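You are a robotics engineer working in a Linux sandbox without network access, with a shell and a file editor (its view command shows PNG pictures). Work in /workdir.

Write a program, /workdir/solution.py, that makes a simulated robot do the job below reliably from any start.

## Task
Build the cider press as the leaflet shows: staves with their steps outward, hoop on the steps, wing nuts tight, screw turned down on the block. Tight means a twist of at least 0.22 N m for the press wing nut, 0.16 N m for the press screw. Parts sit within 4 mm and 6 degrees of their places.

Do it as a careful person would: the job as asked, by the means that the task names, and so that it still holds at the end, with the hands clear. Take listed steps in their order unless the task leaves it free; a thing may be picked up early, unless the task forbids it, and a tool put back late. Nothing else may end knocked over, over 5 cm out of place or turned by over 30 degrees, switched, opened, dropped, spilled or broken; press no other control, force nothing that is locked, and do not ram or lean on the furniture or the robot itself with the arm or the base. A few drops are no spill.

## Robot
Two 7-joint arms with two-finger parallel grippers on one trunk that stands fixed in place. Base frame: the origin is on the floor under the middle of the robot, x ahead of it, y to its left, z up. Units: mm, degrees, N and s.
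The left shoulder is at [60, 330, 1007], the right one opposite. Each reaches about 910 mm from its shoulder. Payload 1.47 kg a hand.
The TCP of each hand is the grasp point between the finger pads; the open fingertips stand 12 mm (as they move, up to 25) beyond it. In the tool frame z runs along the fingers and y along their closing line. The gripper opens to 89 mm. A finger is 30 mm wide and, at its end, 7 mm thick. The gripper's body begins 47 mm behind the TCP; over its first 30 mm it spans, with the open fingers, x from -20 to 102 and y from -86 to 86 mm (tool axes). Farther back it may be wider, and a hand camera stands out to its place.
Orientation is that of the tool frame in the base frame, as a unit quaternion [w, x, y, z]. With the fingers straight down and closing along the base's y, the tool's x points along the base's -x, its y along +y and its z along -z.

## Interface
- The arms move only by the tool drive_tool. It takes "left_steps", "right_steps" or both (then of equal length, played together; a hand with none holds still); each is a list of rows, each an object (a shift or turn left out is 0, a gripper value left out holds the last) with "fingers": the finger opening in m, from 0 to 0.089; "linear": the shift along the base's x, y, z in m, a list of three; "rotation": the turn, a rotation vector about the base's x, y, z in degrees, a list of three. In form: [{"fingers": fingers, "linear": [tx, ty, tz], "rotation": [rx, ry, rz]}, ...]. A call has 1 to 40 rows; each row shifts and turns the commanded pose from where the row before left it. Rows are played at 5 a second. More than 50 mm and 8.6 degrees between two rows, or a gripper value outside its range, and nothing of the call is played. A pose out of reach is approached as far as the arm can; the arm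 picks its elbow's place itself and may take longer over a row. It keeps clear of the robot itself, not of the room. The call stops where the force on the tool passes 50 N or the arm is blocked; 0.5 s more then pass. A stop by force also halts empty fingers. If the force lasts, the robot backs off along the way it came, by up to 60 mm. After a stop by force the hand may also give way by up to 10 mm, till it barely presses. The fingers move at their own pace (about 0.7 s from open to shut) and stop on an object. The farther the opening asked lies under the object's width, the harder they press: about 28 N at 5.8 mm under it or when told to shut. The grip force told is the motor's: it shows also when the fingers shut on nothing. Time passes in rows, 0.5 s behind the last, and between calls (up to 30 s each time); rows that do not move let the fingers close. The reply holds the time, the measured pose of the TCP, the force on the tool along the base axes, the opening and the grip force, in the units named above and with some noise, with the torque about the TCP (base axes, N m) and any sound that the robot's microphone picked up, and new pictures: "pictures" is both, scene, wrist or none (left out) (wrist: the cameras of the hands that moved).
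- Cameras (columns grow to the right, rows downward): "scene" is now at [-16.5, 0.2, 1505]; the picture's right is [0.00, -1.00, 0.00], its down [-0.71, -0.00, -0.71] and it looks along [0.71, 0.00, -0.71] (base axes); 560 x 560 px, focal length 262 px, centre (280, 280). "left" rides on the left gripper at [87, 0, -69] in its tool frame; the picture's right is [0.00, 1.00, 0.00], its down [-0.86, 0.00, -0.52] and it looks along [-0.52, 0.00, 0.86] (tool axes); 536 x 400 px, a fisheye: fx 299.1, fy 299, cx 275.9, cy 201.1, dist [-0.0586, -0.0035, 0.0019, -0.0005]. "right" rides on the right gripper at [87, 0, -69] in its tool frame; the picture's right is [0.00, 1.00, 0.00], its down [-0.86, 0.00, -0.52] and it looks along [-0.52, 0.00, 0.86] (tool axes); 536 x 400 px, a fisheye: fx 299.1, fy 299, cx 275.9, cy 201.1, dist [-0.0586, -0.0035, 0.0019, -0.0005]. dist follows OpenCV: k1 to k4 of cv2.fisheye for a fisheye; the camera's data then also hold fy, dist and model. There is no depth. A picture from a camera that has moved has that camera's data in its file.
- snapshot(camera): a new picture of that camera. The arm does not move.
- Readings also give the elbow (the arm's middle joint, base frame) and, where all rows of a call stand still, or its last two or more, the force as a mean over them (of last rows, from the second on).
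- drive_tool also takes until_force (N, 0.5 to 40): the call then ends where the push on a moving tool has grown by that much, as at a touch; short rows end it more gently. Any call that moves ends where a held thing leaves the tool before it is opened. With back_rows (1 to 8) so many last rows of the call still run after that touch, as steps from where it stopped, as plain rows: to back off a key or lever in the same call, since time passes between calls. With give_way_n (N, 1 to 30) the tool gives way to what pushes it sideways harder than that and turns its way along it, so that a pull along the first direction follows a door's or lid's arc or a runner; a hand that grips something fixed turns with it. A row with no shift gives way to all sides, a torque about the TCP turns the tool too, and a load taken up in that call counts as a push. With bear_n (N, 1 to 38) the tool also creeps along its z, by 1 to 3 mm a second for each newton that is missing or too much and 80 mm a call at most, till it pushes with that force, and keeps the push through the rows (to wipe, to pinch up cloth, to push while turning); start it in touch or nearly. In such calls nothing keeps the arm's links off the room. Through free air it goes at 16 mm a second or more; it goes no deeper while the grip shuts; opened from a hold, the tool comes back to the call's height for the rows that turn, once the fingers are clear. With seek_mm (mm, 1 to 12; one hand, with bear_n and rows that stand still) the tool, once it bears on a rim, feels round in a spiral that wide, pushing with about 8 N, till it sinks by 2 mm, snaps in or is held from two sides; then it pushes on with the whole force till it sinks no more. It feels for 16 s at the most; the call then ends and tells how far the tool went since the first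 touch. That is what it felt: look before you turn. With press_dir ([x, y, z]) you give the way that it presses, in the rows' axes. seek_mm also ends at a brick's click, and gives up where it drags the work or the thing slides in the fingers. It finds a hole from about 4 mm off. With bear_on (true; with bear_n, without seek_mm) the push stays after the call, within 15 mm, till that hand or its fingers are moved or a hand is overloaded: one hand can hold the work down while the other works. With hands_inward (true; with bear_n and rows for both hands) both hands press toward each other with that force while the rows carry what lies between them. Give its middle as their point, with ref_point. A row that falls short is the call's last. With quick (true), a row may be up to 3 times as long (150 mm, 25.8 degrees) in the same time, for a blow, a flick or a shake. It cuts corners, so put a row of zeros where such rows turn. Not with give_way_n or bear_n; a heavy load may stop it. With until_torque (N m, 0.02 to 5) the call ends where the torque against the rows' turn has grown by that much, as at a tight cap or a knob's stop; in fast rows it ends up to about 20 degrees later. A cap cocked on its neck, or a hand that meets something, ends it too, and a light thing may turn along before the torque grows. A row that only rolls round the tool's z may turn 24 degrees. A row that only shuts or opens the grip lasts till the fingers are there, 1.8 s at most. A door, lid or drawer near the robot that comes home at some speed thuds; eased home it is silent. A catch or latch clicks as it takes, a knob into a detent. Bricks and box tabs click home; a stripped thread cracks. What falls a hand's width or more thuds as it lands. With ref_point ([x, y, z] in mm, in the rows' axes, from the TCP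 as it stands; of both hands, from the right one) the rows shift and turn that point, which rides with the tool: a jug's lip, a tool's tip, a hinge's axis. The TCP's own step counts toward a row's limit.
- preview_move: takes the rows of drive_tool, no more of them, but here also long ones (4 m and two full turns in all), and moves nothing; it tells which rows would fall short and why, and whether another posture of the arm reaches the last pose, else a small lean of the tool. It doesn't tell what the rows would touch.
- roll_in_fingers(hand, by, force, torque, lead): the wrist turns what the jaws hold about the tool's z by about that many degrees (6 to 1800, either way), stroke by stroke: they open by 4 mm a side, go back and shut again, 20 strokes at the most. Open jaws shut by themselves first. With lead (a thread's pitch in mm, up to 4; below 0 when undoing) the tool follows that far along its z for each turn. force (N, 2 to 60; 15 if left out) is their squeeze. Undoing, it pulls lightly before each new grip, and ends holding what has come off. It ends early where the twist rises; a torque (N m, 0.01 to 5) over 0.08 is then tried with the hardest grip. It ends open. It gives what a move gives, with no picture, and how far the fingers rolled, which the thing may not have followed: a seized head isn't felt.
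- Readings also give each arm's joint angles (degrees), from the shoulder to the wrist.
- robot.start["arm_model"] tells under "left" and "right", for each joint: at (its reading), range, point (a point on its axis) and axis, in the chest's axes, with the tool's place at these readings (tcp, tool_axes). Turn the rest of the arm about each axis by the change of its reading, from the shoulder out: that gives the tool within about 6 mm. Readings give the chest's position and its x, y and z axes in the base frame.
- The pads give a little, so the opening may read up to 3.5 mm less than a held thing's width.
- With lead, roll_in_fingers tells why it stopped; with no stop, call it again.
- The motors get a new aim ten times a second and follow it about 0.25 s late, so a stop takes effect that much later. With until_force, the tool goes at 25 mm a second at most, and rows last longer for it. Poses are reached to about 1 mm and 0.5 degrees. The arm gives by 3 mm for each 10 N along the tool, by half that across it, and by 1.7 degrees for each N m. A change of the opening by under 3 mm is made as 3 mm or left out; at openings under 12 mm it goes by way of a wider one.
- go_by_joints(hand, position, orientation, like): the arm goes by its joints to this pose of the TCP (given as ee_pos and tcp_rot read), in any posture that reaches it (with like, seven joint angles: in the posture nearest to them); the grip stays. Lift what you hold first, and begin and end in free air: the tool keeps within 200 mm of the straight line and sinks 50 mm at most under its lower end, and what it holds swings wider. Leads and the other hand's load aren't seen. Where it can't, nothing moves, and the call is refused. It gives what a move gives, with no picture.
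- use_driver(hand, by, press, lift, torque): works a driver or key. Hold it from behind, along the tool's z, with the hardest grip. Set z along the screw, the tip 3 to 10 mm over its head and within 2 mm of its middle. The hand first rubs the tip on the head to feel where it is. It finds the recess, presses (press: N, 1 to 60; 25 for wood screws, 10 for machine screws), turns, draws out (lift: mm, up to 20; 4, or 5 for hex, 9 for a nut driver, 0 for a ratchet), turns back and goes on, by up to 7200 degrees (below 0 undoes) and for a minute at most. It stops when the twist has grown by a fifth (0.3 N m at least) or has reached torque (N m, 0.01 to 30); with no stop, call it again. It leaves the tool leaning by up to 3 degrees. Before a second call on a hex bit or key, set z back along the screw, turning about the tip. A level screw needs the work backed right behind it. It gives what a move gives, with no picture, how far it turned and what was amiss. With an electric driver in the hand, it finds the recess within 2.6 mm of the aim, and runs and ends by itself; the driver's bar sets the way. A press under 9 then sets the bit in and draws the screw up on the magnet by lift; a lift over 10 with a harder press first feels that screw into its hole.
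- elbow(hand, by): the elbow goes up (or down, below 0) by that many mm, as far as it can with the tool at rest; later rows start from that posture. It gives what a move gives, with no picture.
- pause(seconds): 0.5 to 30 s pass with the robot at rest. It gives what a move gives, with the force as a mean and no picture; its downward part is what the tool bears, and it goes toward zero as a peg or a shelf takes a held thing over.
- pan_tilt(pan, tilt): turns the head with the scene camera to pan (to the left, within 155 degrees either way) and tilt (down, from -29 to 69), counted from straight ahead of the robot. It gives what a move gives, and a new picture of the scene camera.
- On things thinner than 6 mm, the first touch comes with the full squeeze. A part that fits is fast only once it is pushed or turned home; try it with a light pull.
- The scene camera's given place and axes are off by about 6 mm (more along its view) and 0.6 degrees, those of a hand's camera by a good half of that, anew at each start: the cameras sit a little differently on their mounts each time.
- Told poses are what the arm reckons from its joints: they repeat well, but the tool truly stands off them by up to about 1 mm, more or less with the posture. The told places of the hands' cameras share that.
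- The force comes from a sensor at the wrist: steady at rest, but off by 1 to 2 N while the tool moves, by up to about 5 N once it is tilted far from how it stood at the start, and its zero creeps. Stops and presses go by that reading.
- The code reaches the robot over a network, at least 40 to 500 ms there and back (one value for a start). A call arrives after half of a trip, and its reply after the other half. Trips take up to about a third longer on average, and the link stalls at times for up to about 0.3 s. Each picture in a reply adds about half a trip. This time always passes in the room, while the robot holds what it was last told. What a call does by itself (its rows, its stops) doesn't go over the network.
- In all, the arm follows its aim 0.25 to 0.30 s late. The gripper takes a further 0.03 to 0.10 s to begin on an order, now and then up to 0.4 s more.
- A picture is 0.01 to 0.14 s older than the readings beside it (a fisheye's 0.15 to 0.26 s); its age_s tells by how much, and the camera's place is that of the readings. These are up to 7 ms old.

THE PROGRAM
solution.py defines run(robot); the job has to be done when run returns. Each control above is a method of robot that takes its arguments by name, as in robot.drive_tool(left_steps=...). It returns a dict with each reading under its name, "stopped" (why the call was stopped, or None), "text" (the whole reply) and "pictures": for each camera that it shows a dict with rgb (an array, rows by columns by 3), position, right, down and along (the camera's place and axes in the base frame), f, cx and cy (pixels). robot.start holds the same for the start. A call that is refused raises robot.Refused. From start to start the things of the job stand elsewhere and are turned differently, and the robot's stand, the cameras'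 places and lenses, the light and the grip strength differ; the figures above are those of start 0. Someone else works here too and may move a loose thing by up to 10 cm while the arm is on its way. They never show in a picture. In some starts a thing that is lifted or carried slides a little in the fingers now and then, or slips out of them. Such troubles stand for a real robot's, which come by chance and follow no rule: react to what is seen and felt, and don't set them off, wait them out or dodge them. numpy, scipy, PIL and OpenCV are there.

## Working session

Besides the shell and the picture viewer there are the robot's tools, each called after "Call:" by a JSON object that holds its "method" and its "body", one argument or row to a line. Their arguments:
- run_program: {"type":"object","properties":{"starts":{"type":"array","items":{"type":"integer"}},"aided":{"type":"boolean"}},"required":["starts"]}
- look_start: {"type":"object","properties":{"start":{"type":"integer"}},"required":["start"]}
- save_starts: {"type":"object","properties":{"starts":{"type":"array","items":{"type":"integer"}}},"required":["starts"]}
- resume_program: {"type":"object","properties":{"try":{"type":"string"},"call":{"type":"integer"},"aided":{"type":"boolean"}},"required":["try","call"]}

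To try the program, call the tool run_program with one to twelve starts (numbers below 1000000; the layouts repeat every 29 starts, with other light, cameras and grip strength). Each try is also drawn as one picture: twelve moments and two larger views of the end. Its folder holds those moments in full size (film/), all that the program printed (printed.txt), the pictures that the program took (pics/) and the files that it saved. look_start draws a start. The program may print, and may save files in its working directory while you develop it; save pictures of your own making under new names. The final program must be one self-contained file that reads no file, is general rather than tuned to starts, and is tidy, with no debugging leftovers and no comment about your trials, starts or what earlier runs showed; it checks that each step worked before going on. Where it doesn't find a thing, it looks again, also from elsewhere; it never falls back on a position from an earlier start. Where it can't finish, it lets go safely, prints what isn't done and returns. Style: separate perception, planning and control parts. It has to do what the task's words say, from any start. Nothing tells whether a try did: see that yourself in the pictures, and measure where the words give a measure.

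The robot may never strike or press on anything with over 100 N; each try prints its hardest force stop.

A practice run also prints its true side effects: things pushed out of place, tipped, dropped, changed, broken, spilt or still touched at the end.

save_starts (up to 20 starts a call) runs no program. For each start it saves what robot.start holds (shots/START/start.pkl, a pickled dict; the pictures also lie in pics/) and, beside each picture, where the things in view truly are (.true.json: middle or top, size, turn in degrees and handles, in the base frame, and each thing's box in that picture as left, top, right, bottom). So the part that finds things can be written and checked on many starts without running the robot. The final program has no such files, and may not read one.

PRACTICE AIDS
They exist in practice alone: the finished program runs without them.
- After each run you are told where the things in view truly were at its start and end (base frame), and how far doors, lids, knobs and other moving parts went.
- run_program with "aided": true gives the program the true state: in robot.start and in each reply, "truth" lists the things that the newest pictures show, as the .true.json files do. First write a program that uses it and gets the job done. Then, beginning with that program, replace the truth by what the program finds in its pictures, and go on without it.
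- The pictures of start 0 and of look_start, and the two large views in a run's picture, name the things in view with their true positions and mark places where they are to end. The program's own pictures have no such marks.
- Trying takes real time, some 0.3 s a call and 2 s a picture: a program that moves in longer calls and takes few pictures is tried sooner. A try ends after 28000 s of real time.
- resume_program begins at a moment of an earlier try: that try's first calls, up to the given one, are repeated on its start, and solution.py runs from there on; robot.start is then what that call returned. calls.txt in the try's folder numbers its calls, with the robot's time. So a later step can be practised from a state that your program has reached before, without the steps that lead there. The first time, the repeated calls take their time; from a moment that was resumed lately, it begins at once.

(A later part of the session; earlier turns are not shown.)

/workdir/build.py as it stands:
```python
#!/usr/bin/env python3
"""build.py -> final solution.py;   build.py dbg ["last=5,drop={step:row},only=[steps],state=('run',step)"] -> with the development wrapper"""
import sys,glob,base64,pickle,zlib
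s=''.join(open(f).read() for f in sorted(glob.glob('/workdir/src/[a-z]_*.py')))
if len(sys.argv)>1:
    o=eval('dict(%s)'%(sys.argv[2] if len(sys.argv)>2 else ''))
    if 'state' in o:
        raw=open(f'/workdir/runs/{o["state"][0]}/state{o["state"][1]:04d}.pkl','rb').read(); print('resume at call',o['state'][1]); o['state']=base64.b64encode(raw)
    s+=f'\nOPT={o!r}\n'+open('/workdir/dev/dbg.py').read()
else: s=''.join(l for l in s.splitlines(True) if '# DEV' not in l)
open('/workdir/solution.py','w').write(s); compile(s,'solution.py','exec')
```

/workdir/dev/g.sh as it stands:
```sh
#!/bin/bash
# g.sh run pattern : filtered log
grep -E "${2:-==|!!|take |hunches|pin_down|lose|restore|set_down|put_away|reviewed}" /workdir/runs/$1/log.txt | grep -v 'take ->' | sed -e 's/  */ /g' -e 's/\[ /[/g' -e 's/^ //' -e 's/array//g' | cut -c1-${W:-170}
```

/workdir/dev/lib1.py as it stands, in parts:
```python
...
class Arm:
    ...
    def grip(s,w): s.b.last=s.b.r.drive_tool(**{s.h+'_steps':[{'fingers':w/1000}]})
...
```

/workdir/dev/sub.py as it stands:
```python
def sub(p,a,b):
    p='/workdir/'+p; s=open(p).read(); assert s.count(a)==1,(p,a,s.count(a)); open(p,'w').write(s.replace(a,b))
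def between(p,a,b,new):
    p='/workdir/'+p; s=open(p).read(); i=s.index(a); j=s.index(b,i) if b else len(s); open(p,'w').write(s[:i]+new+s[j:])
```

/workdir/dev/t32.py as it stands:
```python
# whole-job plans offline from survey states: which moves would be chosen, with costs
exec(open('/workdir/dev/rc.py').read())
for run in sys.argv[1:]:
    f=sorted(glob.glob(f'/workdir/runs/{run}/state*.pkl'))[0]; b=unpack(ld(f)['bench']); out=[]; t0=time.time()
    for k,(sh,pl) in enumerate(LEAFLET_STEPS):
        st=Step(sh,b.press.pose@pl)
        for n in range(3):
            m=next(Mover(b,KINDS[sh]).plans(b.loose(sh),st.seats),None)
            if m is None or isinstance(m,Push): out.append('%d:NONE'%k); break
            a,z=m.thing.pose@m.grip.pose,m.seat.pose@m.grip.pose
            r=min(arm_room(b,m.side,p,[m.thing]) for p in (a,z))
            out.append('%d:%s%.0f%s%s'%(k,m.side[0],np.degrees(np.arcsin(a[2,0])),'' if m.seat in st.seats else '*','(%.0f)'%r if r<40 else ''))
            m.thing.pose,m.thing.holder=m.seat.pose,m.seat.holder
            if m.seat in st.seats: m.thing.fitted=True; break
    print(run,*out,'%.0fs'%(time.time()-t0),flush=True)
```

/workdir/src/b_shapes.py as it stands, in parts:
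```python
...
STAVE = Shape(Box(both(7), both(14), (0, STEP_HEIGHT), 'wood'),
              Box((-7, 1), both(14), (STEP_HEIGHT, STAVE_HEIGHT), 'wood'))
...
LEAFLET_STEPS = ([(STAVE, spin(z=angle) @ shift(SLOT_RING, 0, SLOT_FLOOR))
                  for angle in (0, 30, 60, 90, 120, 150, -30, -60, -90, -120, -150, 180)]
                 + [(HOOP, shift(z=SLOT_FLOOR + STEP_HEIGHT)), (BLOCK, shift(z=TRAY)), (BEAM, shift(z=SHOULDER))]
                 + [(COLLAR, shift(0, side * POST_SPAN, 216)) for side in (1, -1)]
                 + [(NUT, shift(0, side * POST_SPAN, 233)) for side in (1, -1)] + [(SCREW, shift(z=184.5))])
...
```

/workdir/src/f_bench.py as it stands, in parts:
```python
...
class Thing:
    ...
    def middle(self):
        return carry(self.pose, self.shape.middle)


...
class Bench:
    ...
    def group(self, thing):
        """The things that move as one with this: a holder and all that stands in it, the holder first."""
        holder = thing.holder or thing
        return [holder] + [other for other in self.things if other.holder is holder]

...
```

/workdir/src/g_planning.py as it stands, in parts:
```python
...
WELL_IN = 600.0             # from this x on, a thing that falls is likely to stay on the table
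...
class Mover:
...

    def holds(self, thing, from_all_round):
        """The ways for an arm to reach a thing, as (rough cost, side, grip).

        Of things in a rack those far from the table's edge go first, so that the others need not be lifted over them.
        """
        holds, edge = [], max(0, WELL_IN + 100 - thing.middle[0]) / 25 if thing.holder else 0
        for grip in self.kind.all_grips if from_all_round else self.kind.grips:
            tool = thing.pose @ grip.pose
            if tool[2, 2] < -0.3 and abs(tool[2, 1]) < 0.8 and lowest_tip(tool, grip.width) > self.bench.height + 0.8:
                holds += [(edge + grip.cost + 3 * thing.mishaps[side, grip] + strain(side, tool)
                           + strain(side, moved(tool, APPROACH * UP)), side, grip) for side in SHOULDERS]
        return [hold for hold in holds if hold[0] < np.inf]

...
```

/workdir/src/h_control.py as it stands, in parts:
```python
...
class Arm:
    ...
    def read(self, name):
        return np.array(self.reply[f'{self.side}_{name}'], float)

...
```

```bash
cd /workdir && W=200 dev/g.sh 027_start17 "take |carry|TROUBLE|hunch|pin_down"; grep -h "take stave" runs/022_start1/log.txt runs/022_start5/log.txt | sed 's/  */ /g' | cut -d' ' -f6- | sed 's/lean0 to//; s/ real.*//; s/\[ /[/g'
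```

```text
43 84 take stave left [541.1 274.5 806.1] lean0 to [814.5 10.1 760.1] e20 h2>-180 tilt-40>-40 w28 drop0 st600/608 real 103
56 145 !! TROUBLE Dropped('the injected drop')
97 213 hunches STAVE [([981., -538., 747.]), ([954., -501., 784.]), ([965., -571., 782.])] 12s
112 257 pin_down STAVE None 10s
127 288 pin_down STAVE None 9s
142 319 pin_down STAVE None 10s
146 337 take stave left [544. 222.7 805.6] lean1 to [814.5 10.1 760.1] e20 h-177>-0 tilt40>40 w28 drop0 st609/608 real 294
158 359 carry [549. 212. 783.] [595. 166. 806.] [662. 164. 826.] [706. 116. 828.] [757. 60. 811.] [814. 10. 798.]
left [550.2 301.9 806.3]  [814.6 9.7 760.3] e20 h-2>-180 tilt-40>-40 w28 drop0 st609/608
right [578.3 -236.4 806.3]  [805.2 44.7 760.3] e20 h156>30 tilt35>35 w28 drop14 st601/629
left [641.8 298.6 806.3]  [779.6 70.3 760.3] e20 h88>-30 tilt15>15 w8 drop4 st526/640
right [684.4 -228. 806.4]  [744.6 79.7 760.3] e20 h67>-0 tilt35>35 w8 drop0 st496/608
right [662.7 -274.7 806.3]  [709.6 70.3 760.3] e20 h66>30 tilt35>35 w8 drop0 st479/553
right [640.8 -208.6 806.3]  [684. 44.7 760.3] e20 h67>60 tilt35>35 w8 drop0 st452/540
left [549. 250.4 806.4]  [805.2 -25.3 760.3] e20 h-182>-30 tilt35>35 w28 drop14 st594/621
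right [620.3 -256.4 806.2]  [779.6 -50.9 760.3] e20 h-114>30 tilt17>17 w8 drop14 st549/638
left [640.8 247.3 806.4]  [744.6 -60.3 760.3] e20 h-92>-0 tilt35>35 w8 drop0 st523/597
right [601. -190.1 806.3]  [709.6 -50.9 760.3] e20 h-114>-30 tilt30>30 w8 drop0 st590/577
left [596.1 301. 806.2]  [684. -25.3 760.3] e20 h-92>-60 tilt35>35 w8 drop0 st489/533
left [594.4 249.1 806.3]  [674.6 9.7 760.3] e20 h-92>-90 tilt17>17 w8 drop0 st476/607
right [552.8 -238.9 806.3]  [814.8 9.8 760.3] e20 h158>0 tilt40>40 w28 drop0 st594/618
right [573.6 -193.2 806.4]  [805.4 44.8 760.3] e20 h158>30 tilt35>35 w28 drop14 st602/630
left [644.4 248.1 806.3]  [779.8 70.4 760.3] e20 h98>-30 tilt15>15 w8 drop4 st552/641
right [658.9 -227.7 806.2]  [744.8 79.8 760.3] e20 h68>0 tilt35>35 w8 drop0 st474/608
right [637.5 -275.2 806.2]  [709.8 70.4 760.3] e20 h68>30 tilt35>35 w8 drop0 st459/553
right [614.7 -209.6 806.2]  [684.2 44.7 760.3] e20 h68>60 tilt35>35 w8 drop0 st430/540
left [553.9 235.8 806.5]  [805.5 -25.2 760.3] e20 h-172>-30 tilt35>35 w28 drop14 st595/621
right [595. -257.6 806.3]  [779.9 -50.8 760.3] e20 h-112>30 tilt17>17 w8 drop14 st524/639
left [636.6 301. 806.4]  [744.9 -60.2 760.3] e20 h-82>0 tilt35>35 w8 drop0 st499/597
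left [598.6 242.2 806.3]  [709.9 -50.9 760.3] e20 h-82>-30 tilt35>35 w8 drop0 st451/544
left [591.4 293.8 806.3]  [684.2 -25.3 760.3] e20 h-82>-60 tilt35>35 w8 drop0 st454/533
left [545.6 286.6 806.2]  [674.8 9.7 760.3] e20 h-82>-90 tilt17>17 w8 drop0 st415/607
```

```bash
cd /workdir && python3 - <<'E'
exec(open('dev/sub.py').read())
G='src/g_planning.py'
between(G, "    def holds(self, thing, from_all_round):", "        for grip in self.kind.all_grips if", '''    def rank(self, thing):
        """The cost of taking a thing out of a rack before those that it has to pass, and near the table's edge."""
        def way(other):
            return np.linalg.norm(other.middle - self.bench.press.middle)

        mates = self.bench.group(thing)[1:]
        return max(0, WELL_IN + 100 - thing.middle[0]) / 40 + sum(way(mate) < way(thing) for mate in mates) * 0.8 if mates else 0

    def holds(self, thing, from_all_round):
        """The ways for an arm to reach a thing, as (rough cost, side, grip)."""
        holds, rank = [], self.rank(thing)
''')
sub(G, "holds += [(edge + grip.cost", "holds += [(rank + grip.cost")
sub('dev/t32.py', "out.append('%d:%s%.0f%s%s'%(k,m.side[0],np.degrees(np.arcsin(a[2,0])),", "out.append('%d:%s%.0f%s%s%s'%(k,m.side[0],np.degrees(np.arcsin(a[2,0])),'@%.0f,%.0f'%(m.thing.middle[0]/10,m.thing.middle[1]/10) if sh is STAVE else '',")
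sub('dev/t32.py', "enumerate(LEAFLET_STEPS):", "enumerate(LEAFLET_STEPS[:12]):")
E
(python3 dev/t32.py 022_start{0,1,2,3} > /tmp/o1 2>&1 & python3 dev/t32.py 022_start5 024_start{7,9} 027_start17 > /tmp/o2 2>&1; wait); cat /tmp/o1 /tmp/o2; ./build.py dbg "lean=1,skip=6,last=5,drop={1:1,2:0,3:3,4:2}"
```

```text
022_start0 0:l35@57,24 1:r35@57,-21 2:l15@66,24 3:r35@67,-21 4:r35@67,-26 5:r35@62,-21 6:l35@56,29 7:r17@62,-26 8:l35@66,29 9:l35@61,24 10:l35@61,29 11:r20@57,-26 33s
022_start1 0:l-40@55,25 1:r35@58,-24 2:l15@64,25 3:r35@64,-21 4:r35@68,-23 5:r35@66,-27 6:l35@55,30 7:r17@60,-19 8:r35@62,-25 9:l35@64,30 10:l35@59,25 11:l17@60,30 32s
022_start2 0:l-40@54,25 1:l-40@54,30 2:l15@63,24 3:r35@68,-22 4:r35@64,-22 5:r35@68,-27 6:l30@59,24 7:r17@63,-27 8:l35@64,29 9:r35@59,-21 10:l35@59,29 11:r20@59,-27 31s
022_start3 0:l-35@58,24 1:r17@69,-22* 1:r40@68,-40 2:l15@67,24 3:l35@67,29 4:r35@64,-21 5:r35@69,-27 6:l35@58,30 7:r17@64,-27 8:l35@62,24 9:l35@62,29 10:l40@60,-21 11:r20@59,-26 111s
022_start5 0:l40@55,23 1:r40@57,-19 2:l15@64,25 3:r35@66,-23 4:r35@61,-21 5:r35@64,-27 6:l40@55,29 7:r17@60,-26 8:l35@64,30 9:l35@60,24 10:l35@59,29 11:r20@55,-24 31s
024_start7 0:l-35@58,24 1:r35@56,-17 2:l15@67,24 3:r35@65,-18 4:l35@67,30 5:r35@65,-23 6:l35@58,30 7:r17@61,-18 8:l35@62,24 9:l35@62,30 10:l45@60,-23 11:r20@55,-22 34s
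024_start9 0:l-40@54,23 1:l-40@55,28 2:l15@63,22 3:r35@67,-21 4:r30@69,-26 5:r35@63,-22 6:l30@59,23 7:r17@64,-27 8:l35@64,27 9:l35@60,28 10:l35@58,-23 11:r20@60,-28 31s
027_start17 0:l40@54,22 1:l-40@54,27 2:l15@64,23 3:r35@68,-20 4:r35@69,-25 5:r35@63,-20 6:l30@59,22 7:r17@64,-25 8:l35@63,28 9:l35@59,-21 10:l35@59,28 11:r20@60,-26 31s
```

```bash
cd /workdir; ls; wc -l src/*.py; ls -d */ | head -50
```

```text
build.py
dev
pics
runs
shots
solution.py
src
src_v4
start0
v
   276 src/a_geometry.py
    94 src/b_shapes.py
   249 src/c_camera.py
    68 src/d_calibrate.py
   223 src/e_search.py
   190 src/f_bench.py
   560 src/g_planning.py
   166 src/h_control.py
   107 src/i_lookout.py
   241 src/j_handler.py
   124 src/k_fork.py
   142 src/l_job.py
  2440 total
dev/
pics/
runs/
shots/
src/
src_v4/
start0/
v/
```

Call:
{"method": "run_program", "body": {
  "starts": [11,12,13,14,15,16],
  "aided": true
}}

```text
start 11: the program ran to its end; ended at 2299 s after 1107 calls; force stops 0; side effects: cider stave on the floor; picture: runs/028_start11/film.png
truly, at the start (base frame, mm): oak stave middle [579.0, 274.0, 806.0], turned -94.0 degrees; oak stave middle [625.0, 271.0, 806.0], turned -94.0 degrees; oak stave middle [671.0, 268.0, 806.0], turned -94.0 degrees; oak stave middle [575.0, 222.0, 806.0], turned -94.0 degrees; oak stave middle [621.0, 219.0, 806.0], turned -94.0 degrees; oak stave middle [667.0, 216.0, 806.0], turned -94.0 degrees; oak stave middle [565.0, -190.0, 806.0], turned -96.0 degrees; oak stave middle [611.0, -195.0, 806.0], turned -96.0 degrees; oak stave middle [657.0, -200.0, 806.0], turned -96.0 degrees; oak stave middle [560.0, -242.0, 806.0], turned -96.0 degrees; oak stave middle [606.0, -247.0, 806.0], turned -96.0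 degrees; oak stave middle [651.0, -252.0, 806.0], turned -96.0 degrees; basket hoop middle [790.0, 305.0, 751.0], turned -90.0 degrees; pressing block middle [818.0, -250.0, 805.0], turned -77.0 degrees; crossbeam middle [558.0, 21.0, 753.0], turned -79.0 degrees; brass collar middle [626.0, 436.0, 744.0], turned -105.0 degrees
truly, at the end (base frame, mm): oak stave middle [588.0, 274.0, 806.0], turned -95.0 degrees; oak stave middle [625.0, 271.0, 806.0], turned -95.0 degrees; oak stave middle [780.0, 70.0, 820.0], turned 150.0 degrees; oak stave middle [583.0, 128.0, 747.0], turned 2.0 degrees; oak stave middle [602.0, 233.0, 812.0], turned -97.0 degrees; oak stave middle [806.0, 45.0, 820.0], turned 120.0 degrees; oak stave middle [815.0, 9.0, 820.0], turned 89.0 degrees; oak stave middle [711.0, 70.0, 820.0], turned -150.0 degrees; oak stave middle [745.0, 79.0, 820.0], turned -179.0 degrees; oak stave middle [297.0, -330.0, 7.0], turned 148.0 degrees; oak stave middle [606.0, -248.0, 806.0], turned -95.0 degrees; oak stave middle [635.0, 330.0, 759.0], turned 134.0 degrees; basket hoop middle [790.0, 305.0, 751.0], turned -90.0 degrees; pressing block middle [818.0, -250.0, 805.0], turned -77.0 degrees; crossbeam middle [557.0, 21.0, 753.0], turned -79.0 degrees; brass collar middle [626.0, 436.0, 744.0], turned -105.0 degrees
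not done: stave, stave, stave, stave, stave, stave, stave, hoop, block, crossbeam, collar, collar, wing nut, wing nut, screw
stopped
['1:injected drop', '2:injected drop', '3:injected drop', '4:injected drop', '4:fingers missed the stave', '4:stave is not where it was set ', '4:stave is no longer where it wa']

start 12: the program ran to its end; ended at 1028 s after 479 calls; force stops 0; side effects: none; picture: runs/028_start12/film.png
truly, at the start (base frame, mm): oak stave middle [567.0, 270.0, 806.0], turned -92.0 degrees; oak stave middle [613.0, 268.0, 806.0], turned -92.0 degrees; oak stave middle [658.0, 266.0, 806.0], turned -92.0 degrees; oak stave middle [564.0, 218.0, 806.0], turned -92.0 degrees; oak stave middle [610.0, 216.0, 806.0], turned -92.0 degrees; oak stave middle [656.0, 214.0, 806.0], turned -92.0 degrees; oak stave middle [570.0, -201.0, 806.0], turned -88.0 degrees; oak stave middle [616.0, -199.0, 806.0], turned -88.0 degrees; oak stave middle [662.0, -197.0, 806.0], turned -88.0 degrees; oak stave middle [572.0, -253.0, 806.0], turned -88.0 degrees; oak stave middle [618.0, -251.0, 806.0], turned -88.0 degrees; oak stave middle [664.0, -249.0, 806.0], turned -88.0 degrees; basket hoop middle [832.0, 290.0, 751.0], turned -84.0 degrees; pressing block middle [810.0, -230.0, 805.0], turned -106.0 degrees; crossbeam middle [566.0, 15.0, 753.0], turned -78.0 degrees; brass collar middle [558.0, 399.0, 744.0], turned -78.0 degrees
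truly, at the end (base frame, mm): oak stave middle [567.0, 270.0, 806.0], turned -92.0 degrees; oak stave middle [613.0, 268.0, 806.0], turned -92.0 degrees; oak stave middle [658.0, 266.0, 806.0], turned -92.0 degrees; oak stave middle [815.0, 10.0, 820.0], turned 90.0 degrees; oak stave middle [610.0, 216.0, 806.0], turned -92.0 degrees; oak stave middle [780.0, 70.0, 820.0], turned 150.0 degrees; oak stave middle [601.0, -118.0, 773.0], turned 3.0 degrees; oak stave middle [616.0, -199.0, 806.0], turned -88.0 degrees; oak stave middle [746.0, 80.0, 820.0], turned 180.0 degrees; oak stave middle [806.0, 44.0, 820.0], turned 120.0 degrees; oak stave middle [618.0, -251.0, 806.0], turned -88.0 degrees; oak stave middle [710.0, 71.0, 820.0], turned -150.0 degrees; basket hoop middle [832.0, 290.0, 751.0], turned -84.0 degrees; pressing block middle [810.0, -230.0, 805.0], turned -106.0 degrees; crossbeam middle [566.0, 15.0, 753.0], turned -78.0 degrees; brass collar middle [558.0, 399.0, 744.0], turned -78.0 degrees
not done: stave, stave, stave, stave, stave, stave, stave, hoop, block, crossbeam, collar, collar, wing nut, wing nut, screw
stopped
['1:injected drop', '2:injected drop', '3:injected drop', '4:injected drop']

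start 13: the program ran to its end; ended at 1547 s after 714 calls; force stops 0; side effects: cider stave on the floor; picture: runs/028_start13/film.png
truly, at the start (base frame, mm): oak stave middle [557.0, 277.0, 806.0], turned -94.0 degrees; oak stave middle [602.0, 274.0, 806.0], turned -94.0 degrees; oak stave middle [648.0, 271.0, 806.0], turned -94.0 degrees; oak stave middle [553.0, 225.0, 806.0], turned -94.0 degrees; oak stave middle [599.0, 222.0, 806.0], turned -94.0 degrees; oak stave middle [645.0, 219.0, 806.0], turned -94.0 degrees; oak stave middle [584.0, -224.0, 806.0], turned -82.0 degrees; oak stave middle [630.0, -218.0, 806.0], turned -82.0 degrees; oak stave middle [675.0, -212.0, 806.0], turned -82.0 degrees; oak stave middle [591.0, -276.0, 806.0], turned -82.0 degrees; oak stave middle [637.0, -269.0, 806.0], turned -82.0 degrees; oak stave middle [682.0, -263.0, 806.0], turned -82.0 degrees; basket hoop middle [779.0, 347.0, 751.0], turned -85.0 degrees; pressing block middle [809.0, -259.0, 805.0], turned -95.0 degrees; crossbeam middle [607.0, -1.0, 753.0], turned -90.0 degrees; brass collar middle [534.0, 384.0, 744.0], turned -116.0 degrees
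truly, at the end (base frame, mm): oak stave middle [378.0, 635.0, 7.0], turned 157.0 degrees; oak stave middle [602.0, 274.0, 806.0], turned -94.0 degrees; oak stave middle [648.0, 271.0, 806.0], turned -94.0 degrees; oak stave middle [815.0, 9.0, 820.0], turned 90.0 degrees; oak stave middle [599.0, 222.0, 806.0], turned -94.0 degrees; oak stave middle [780.0, 70.0, 820.0], turned 150.0 degrees; oak stave middle [584.0, -225.0, 806.0], turned -82.0 degrees; oak stave middle [710.0, 70.0, 820.0], turned -150.0 degrees; oak stave middle [682.0, -258.0, 774.0], turned -118.0 degrees; oak stave middle [806.0, 45.0, 820.0], turned 120.0 degrees; oak stave middle [637.0, -269.0, 806.0], turned -82.0 degrees; oak stave middle [745.0, 80.0, 820.0], turned 180.0 degrees; basket hoop middle [779.0, 347.0, 751.0], turned -85.0 degrees; pressing block middle [809.0, -259.0, 805.0], turned -95.0 degrees; crossbeam middle [607.0, -1.0, 753.0], turned -90.0 degrees; brass collar middle [534.0, 384.0, 744.0], turned -116.0 degrees
not done: stave, stave, stave, stave, stave, stave, stave, hoop, block, crossbeam, collar, collar, wing nut, wing nut, screw
stopped
['1:injected drop', '2:injected drop', '3:injected drop', '4:stave is no longer where it wa', '4:injected drop']

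start 14: the program ran to its end; ended at 1311 s after 587 calls; force stops 0; side effects: cider stave on the floor; picture: runs/028_start14/film.png
truly, at the start (base frame, mm): oak stave middle [549.0, 278.0, 806.0], turned -91.0 degrees; oak stave middle [595.0, 277.0, 806.0], turned -91.0 degrees; oak stave middle [641.0, 276.0, 806.0], turned -91.0 degrees; oak stave middle [548.0, 226.0, 806.0], turned -91.0 degrees; oak stave middle [594.0, 225.0, 806.0], turned -91.0 degrees; oak stave middle [640.0, 224.0, 806.0], turned -91.0 degrees; oak stave middle [584.0, -190.0, 806.0], turned -109.0 degrees; oak stave middle [627.0, -205.0, 806.0], turned -109.0 degrees; oak stave middle [671.0, -220.0, 806.0], turned -109.0 degrees; oak stave middle [567.0, -239.0, 806.0], turned -109.0 degrees; oak stave middle [611.0, -254.0, 806.0], turned -109.0 degrees; oak stave middle [654.0, -269.0, 806.0], turned -109.0 degrees; basket hoop middle [818.0, 295.0, 751.0], turned -116.0 degrees; pressing block middle [784.0, -257.0, 805.0], turned -85.0 degrees; crossbeam middle [567.0, 8.0, 753.0], turned -92.0 degrees; brass collar middle [535.0, 365.0, 744.0], turned -96.0 degrees
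truly, at the end (base frame, mm): oak stave middle [549.0, 278.0, 806.0], turned -91.0 degrees; oak stave middle [595.0, 277.0, 806.0], turned -91.0 degrees; oak stave middle [641.0, 276.0, 806.0], turned -91.0 degrees; oak stave middle [815.0, 10.0, 820.0], turned 90.0 degrees; oak stave middle [594.0, 225.0, 806.0], turned -91.0 degrees; oak stave middle [780.0, 71.0, 820.0], turned 150.0 degrees; oak stave middle [806.0, 45.0, 820.0], turned 121.0 degrees; oak stave middle [745.0, 80.0, 820.0], turned 180.0 degrees; oak stave middle [706.0, -171.0, 754.0], turned -160.0 degrees; oak stave middle [209.0, -377.0, 7.0], turned -162.0 degrees; oak stave middle [610.0, -254.0, 806.0], turned -109.0 degrees; oak stave middle [710.0, 71.0, 820.0], turned -150.0 degrees; basket hoop middle [818.0, 295.0, 751.0], turned -116.0 degrees; pressing block middle [784.0, -257.0, 805.0], turned -85.0 degrees; crossbeam middle [567.0, 8.0, 753.0], turned -92.0 degrees; brass collar middle [535.0, 365.0, 744.0], turned -96.0 degrees
not done: stave, stave, stave, stave, stave, stave, stave, hoop, block, crossbeam, collar, collar, wing nut, wing nut, screw
stopped
['1:injected drop', '2:injected drop', '3:injected drop', '4:injected drop']

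start 15: the program ran to its end; ended at 1267 s after 546 calls; force stops 0; side effects: none; picture: runs/028_start15/film.png
truly, at the start (base frame, mm): oak stave middle [580.0, 298.0, 806.0], turned -100.0 degrees; oak stave middle [625.0, 290.0, 806.0], turned -100.0 degrees; oak stave middle [671.0, 282.0, 806.0], turned -100.0 degrees; oak stave middle [571.0, 247.0, 806.0], turned -100.0 degrees; oak stave middle [617.0, 239.0, 806.0], turned -100.0 degrees; oak stave middle [662.0, 231.0, 806.0], turned -100.0 degrees; oak stave middle [597.0, -229.0, 806.0], turned -86.0 degrees; oak stave middle [643.0, -226.0, 806.0], turned -86.0 degrees; oak stave middle [689.0, -223.0, 806.0], turned -86.0 degrees; oak stave middle [600.0, -280.0, 806.0], turned -86.0 degrees; oak stave middle [646.0, -277.0, 806.0], turned -86.0 degrees; oak stave middle [692.0, -274.0, 806.0], turned -86.0 degrees; basket hoop middle [849.0, 318.0, 751.0], turned -78.0 degrees; pressing block middle [796.0, -221.0, 805.0], turned -90.0 degrees; crossbeam middle [548.0, -7.0, 753.0], turned -89.0 degrees; brass collar middle [547.0, 364.0, 744.0], turned -96.0 degrees
truly, at the end (base frame, mm): oak stave middle [580.0, 298.0, 806.0], turned -100.0 degrees; oak stave middle [625.0, 290.0, 806.0], turned -100.0 degrees; oak stave middle [754.0, 223.0, 747.0], turned -110.0 degrees; oak stave middle [815.0, 10.0, 820.0], turned 90.0 degrees; oak stave middle [711.0, 70.0, 820.0], turned -150.0 degrees; oak stave middle [780.0, 70.0, 820.0], turned 150.0 degrees; oak stave middle [597.0, -229.0, 806.0], turned -86.0 degrees; oak stave middle [745.0, 79.0, 820.0], turned 180.0 degrees; oak stave middle [806.0, 44.0, 820.0], turned 121.0 degrees; oak stave middle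 [600.0, -281.0, 806.0], turned -86.0 degrees; oak stave middle [646.0, -277.0, 806.0], turned -86.0 degrees; oak stave middle [683.0, -322.0, 766.0], turned 4.0 degrees; basket hoop middle [849.0, 318.0, 751.0], turned -78.0 degrees; pressing block middle [796.0, -221.0, 805.0], turned -90.0 degrees; crossbeam middle [548.0, -7.0, 753.0], turned -89.0 degrees; brass collar middle [547.0, 364.0, 744.0], turned -96.0 degrees
not done: stave, stave, stave, stave, stave, stave, stave, hoop, block, crossbeam, collar, collar, wing nut, wing nut, screw
stopped
['1:injected drop', '2:injected drop', '3:injected drop', '4:injected drop']

start 16: the program ran to its end; ended at 1652 s after 765 calls; force stops 0; side effects: none; picture: runs/028_start16/film.png
truly, at the start (base frame, mm): oak stave middle [574.0, 283.0, 806.0], turned -90.0 degrees; oak stave middle [620.0, 283.0, 806.0], turned -90.0 degrees; oak stave middle [666.0, 284.0, 806.0], turned -90.0 degrees; oak stave middle [574.0, 231.0, 806.0], turned -90.0 degrees; oak stave middle [620.0, 231.0, 806.0], turned -90.0 degrees; oak stave middle [666.0, 232.0, 806.0], turned -90.0 degrees; oak stave middle [579.0, -212.0, 806.0], turned -90.0 degrees; oak stave middle [625.0, -212.0, 806.0], turned -90.0 degrees; oak stave middle [671.0, -212.0, 806.0], turned -90.0 degrees; oak stave middle [579.0, -264.0, 806.0], turned -90.0 degrees; oak stave middle [625.0, -264.0, 806.0], turned -90.0 degrees; oak stave middle [671.0, -264.0, 806.0], turned -90.0 degrees; basket hoop middle [832.0, 293.0, 751.0], turned -114.0 degrees; pressing block middle [789.0, -245.0, 805.0], turned -93.0 degrees; crossbeam middle [567.0, -10.0, 753.0], turned -89.0 degrees; brass collar middle [593.0, 427.0, 744.0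], turned -82.0 degrees
truly, at the end (base frame, mm): oak stave middle [573.0, 283.0, 806.0], turned -90.0 degrees; oak stave middle [611.0, 283.0, 806.0], turned -90.0 degrees; oak stave middle [710.0, 70.0, 820.0], turned -150.0 degrees; oak stave middle [815.0, 10.0, 820.0], turned 90.0 degrees; oak stave middle [620.0, 231.0, 806.0], turned -90.0 degrees; oak stave middle [780.0, 70.0, 820.0], turned 150.0 degrees; oak stave middle [511.0, -245.0, 754.0], turned -56.0 degrees; oak stave middle [626.0, -212.0, 806.0], turned -90.0 degrees; oak stave middle [673.0, -262.0, 774.0], turned -149.0 degrees; oak stave middle [806.0, 44.0, 820.0], turned 120.0 degrees; oak stave middle [625.0, -264.0, 806.0], turned -90.0 degrees; oak stave middle [745.0, 80.0, 820.0], turned -180.0 degrees; basket hoop middle [832.0, 293.0, 751.0], turned -114.0 degrees; pressing block middle [789.0, -245.0, 805.0], turned -93.0 degrees; crossbeam middle [567.0, -10.0, 753.0], turned -89.0 degrees; brass collar middle [593.0, 427.0, 744.0], turned -82.0 degrees
not done: stave, stave, stave, stave, stave, stave, stave, hoop, block, crossbeam, collar, collar, wing nut, wing nut, screw
stopped
['1:injected drop', '2:injected drop', '3:injected drop', '4:fingers missed the stave', '4:injected drop', '4:fingers missed the stave', '4:fingers met something over the']
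```

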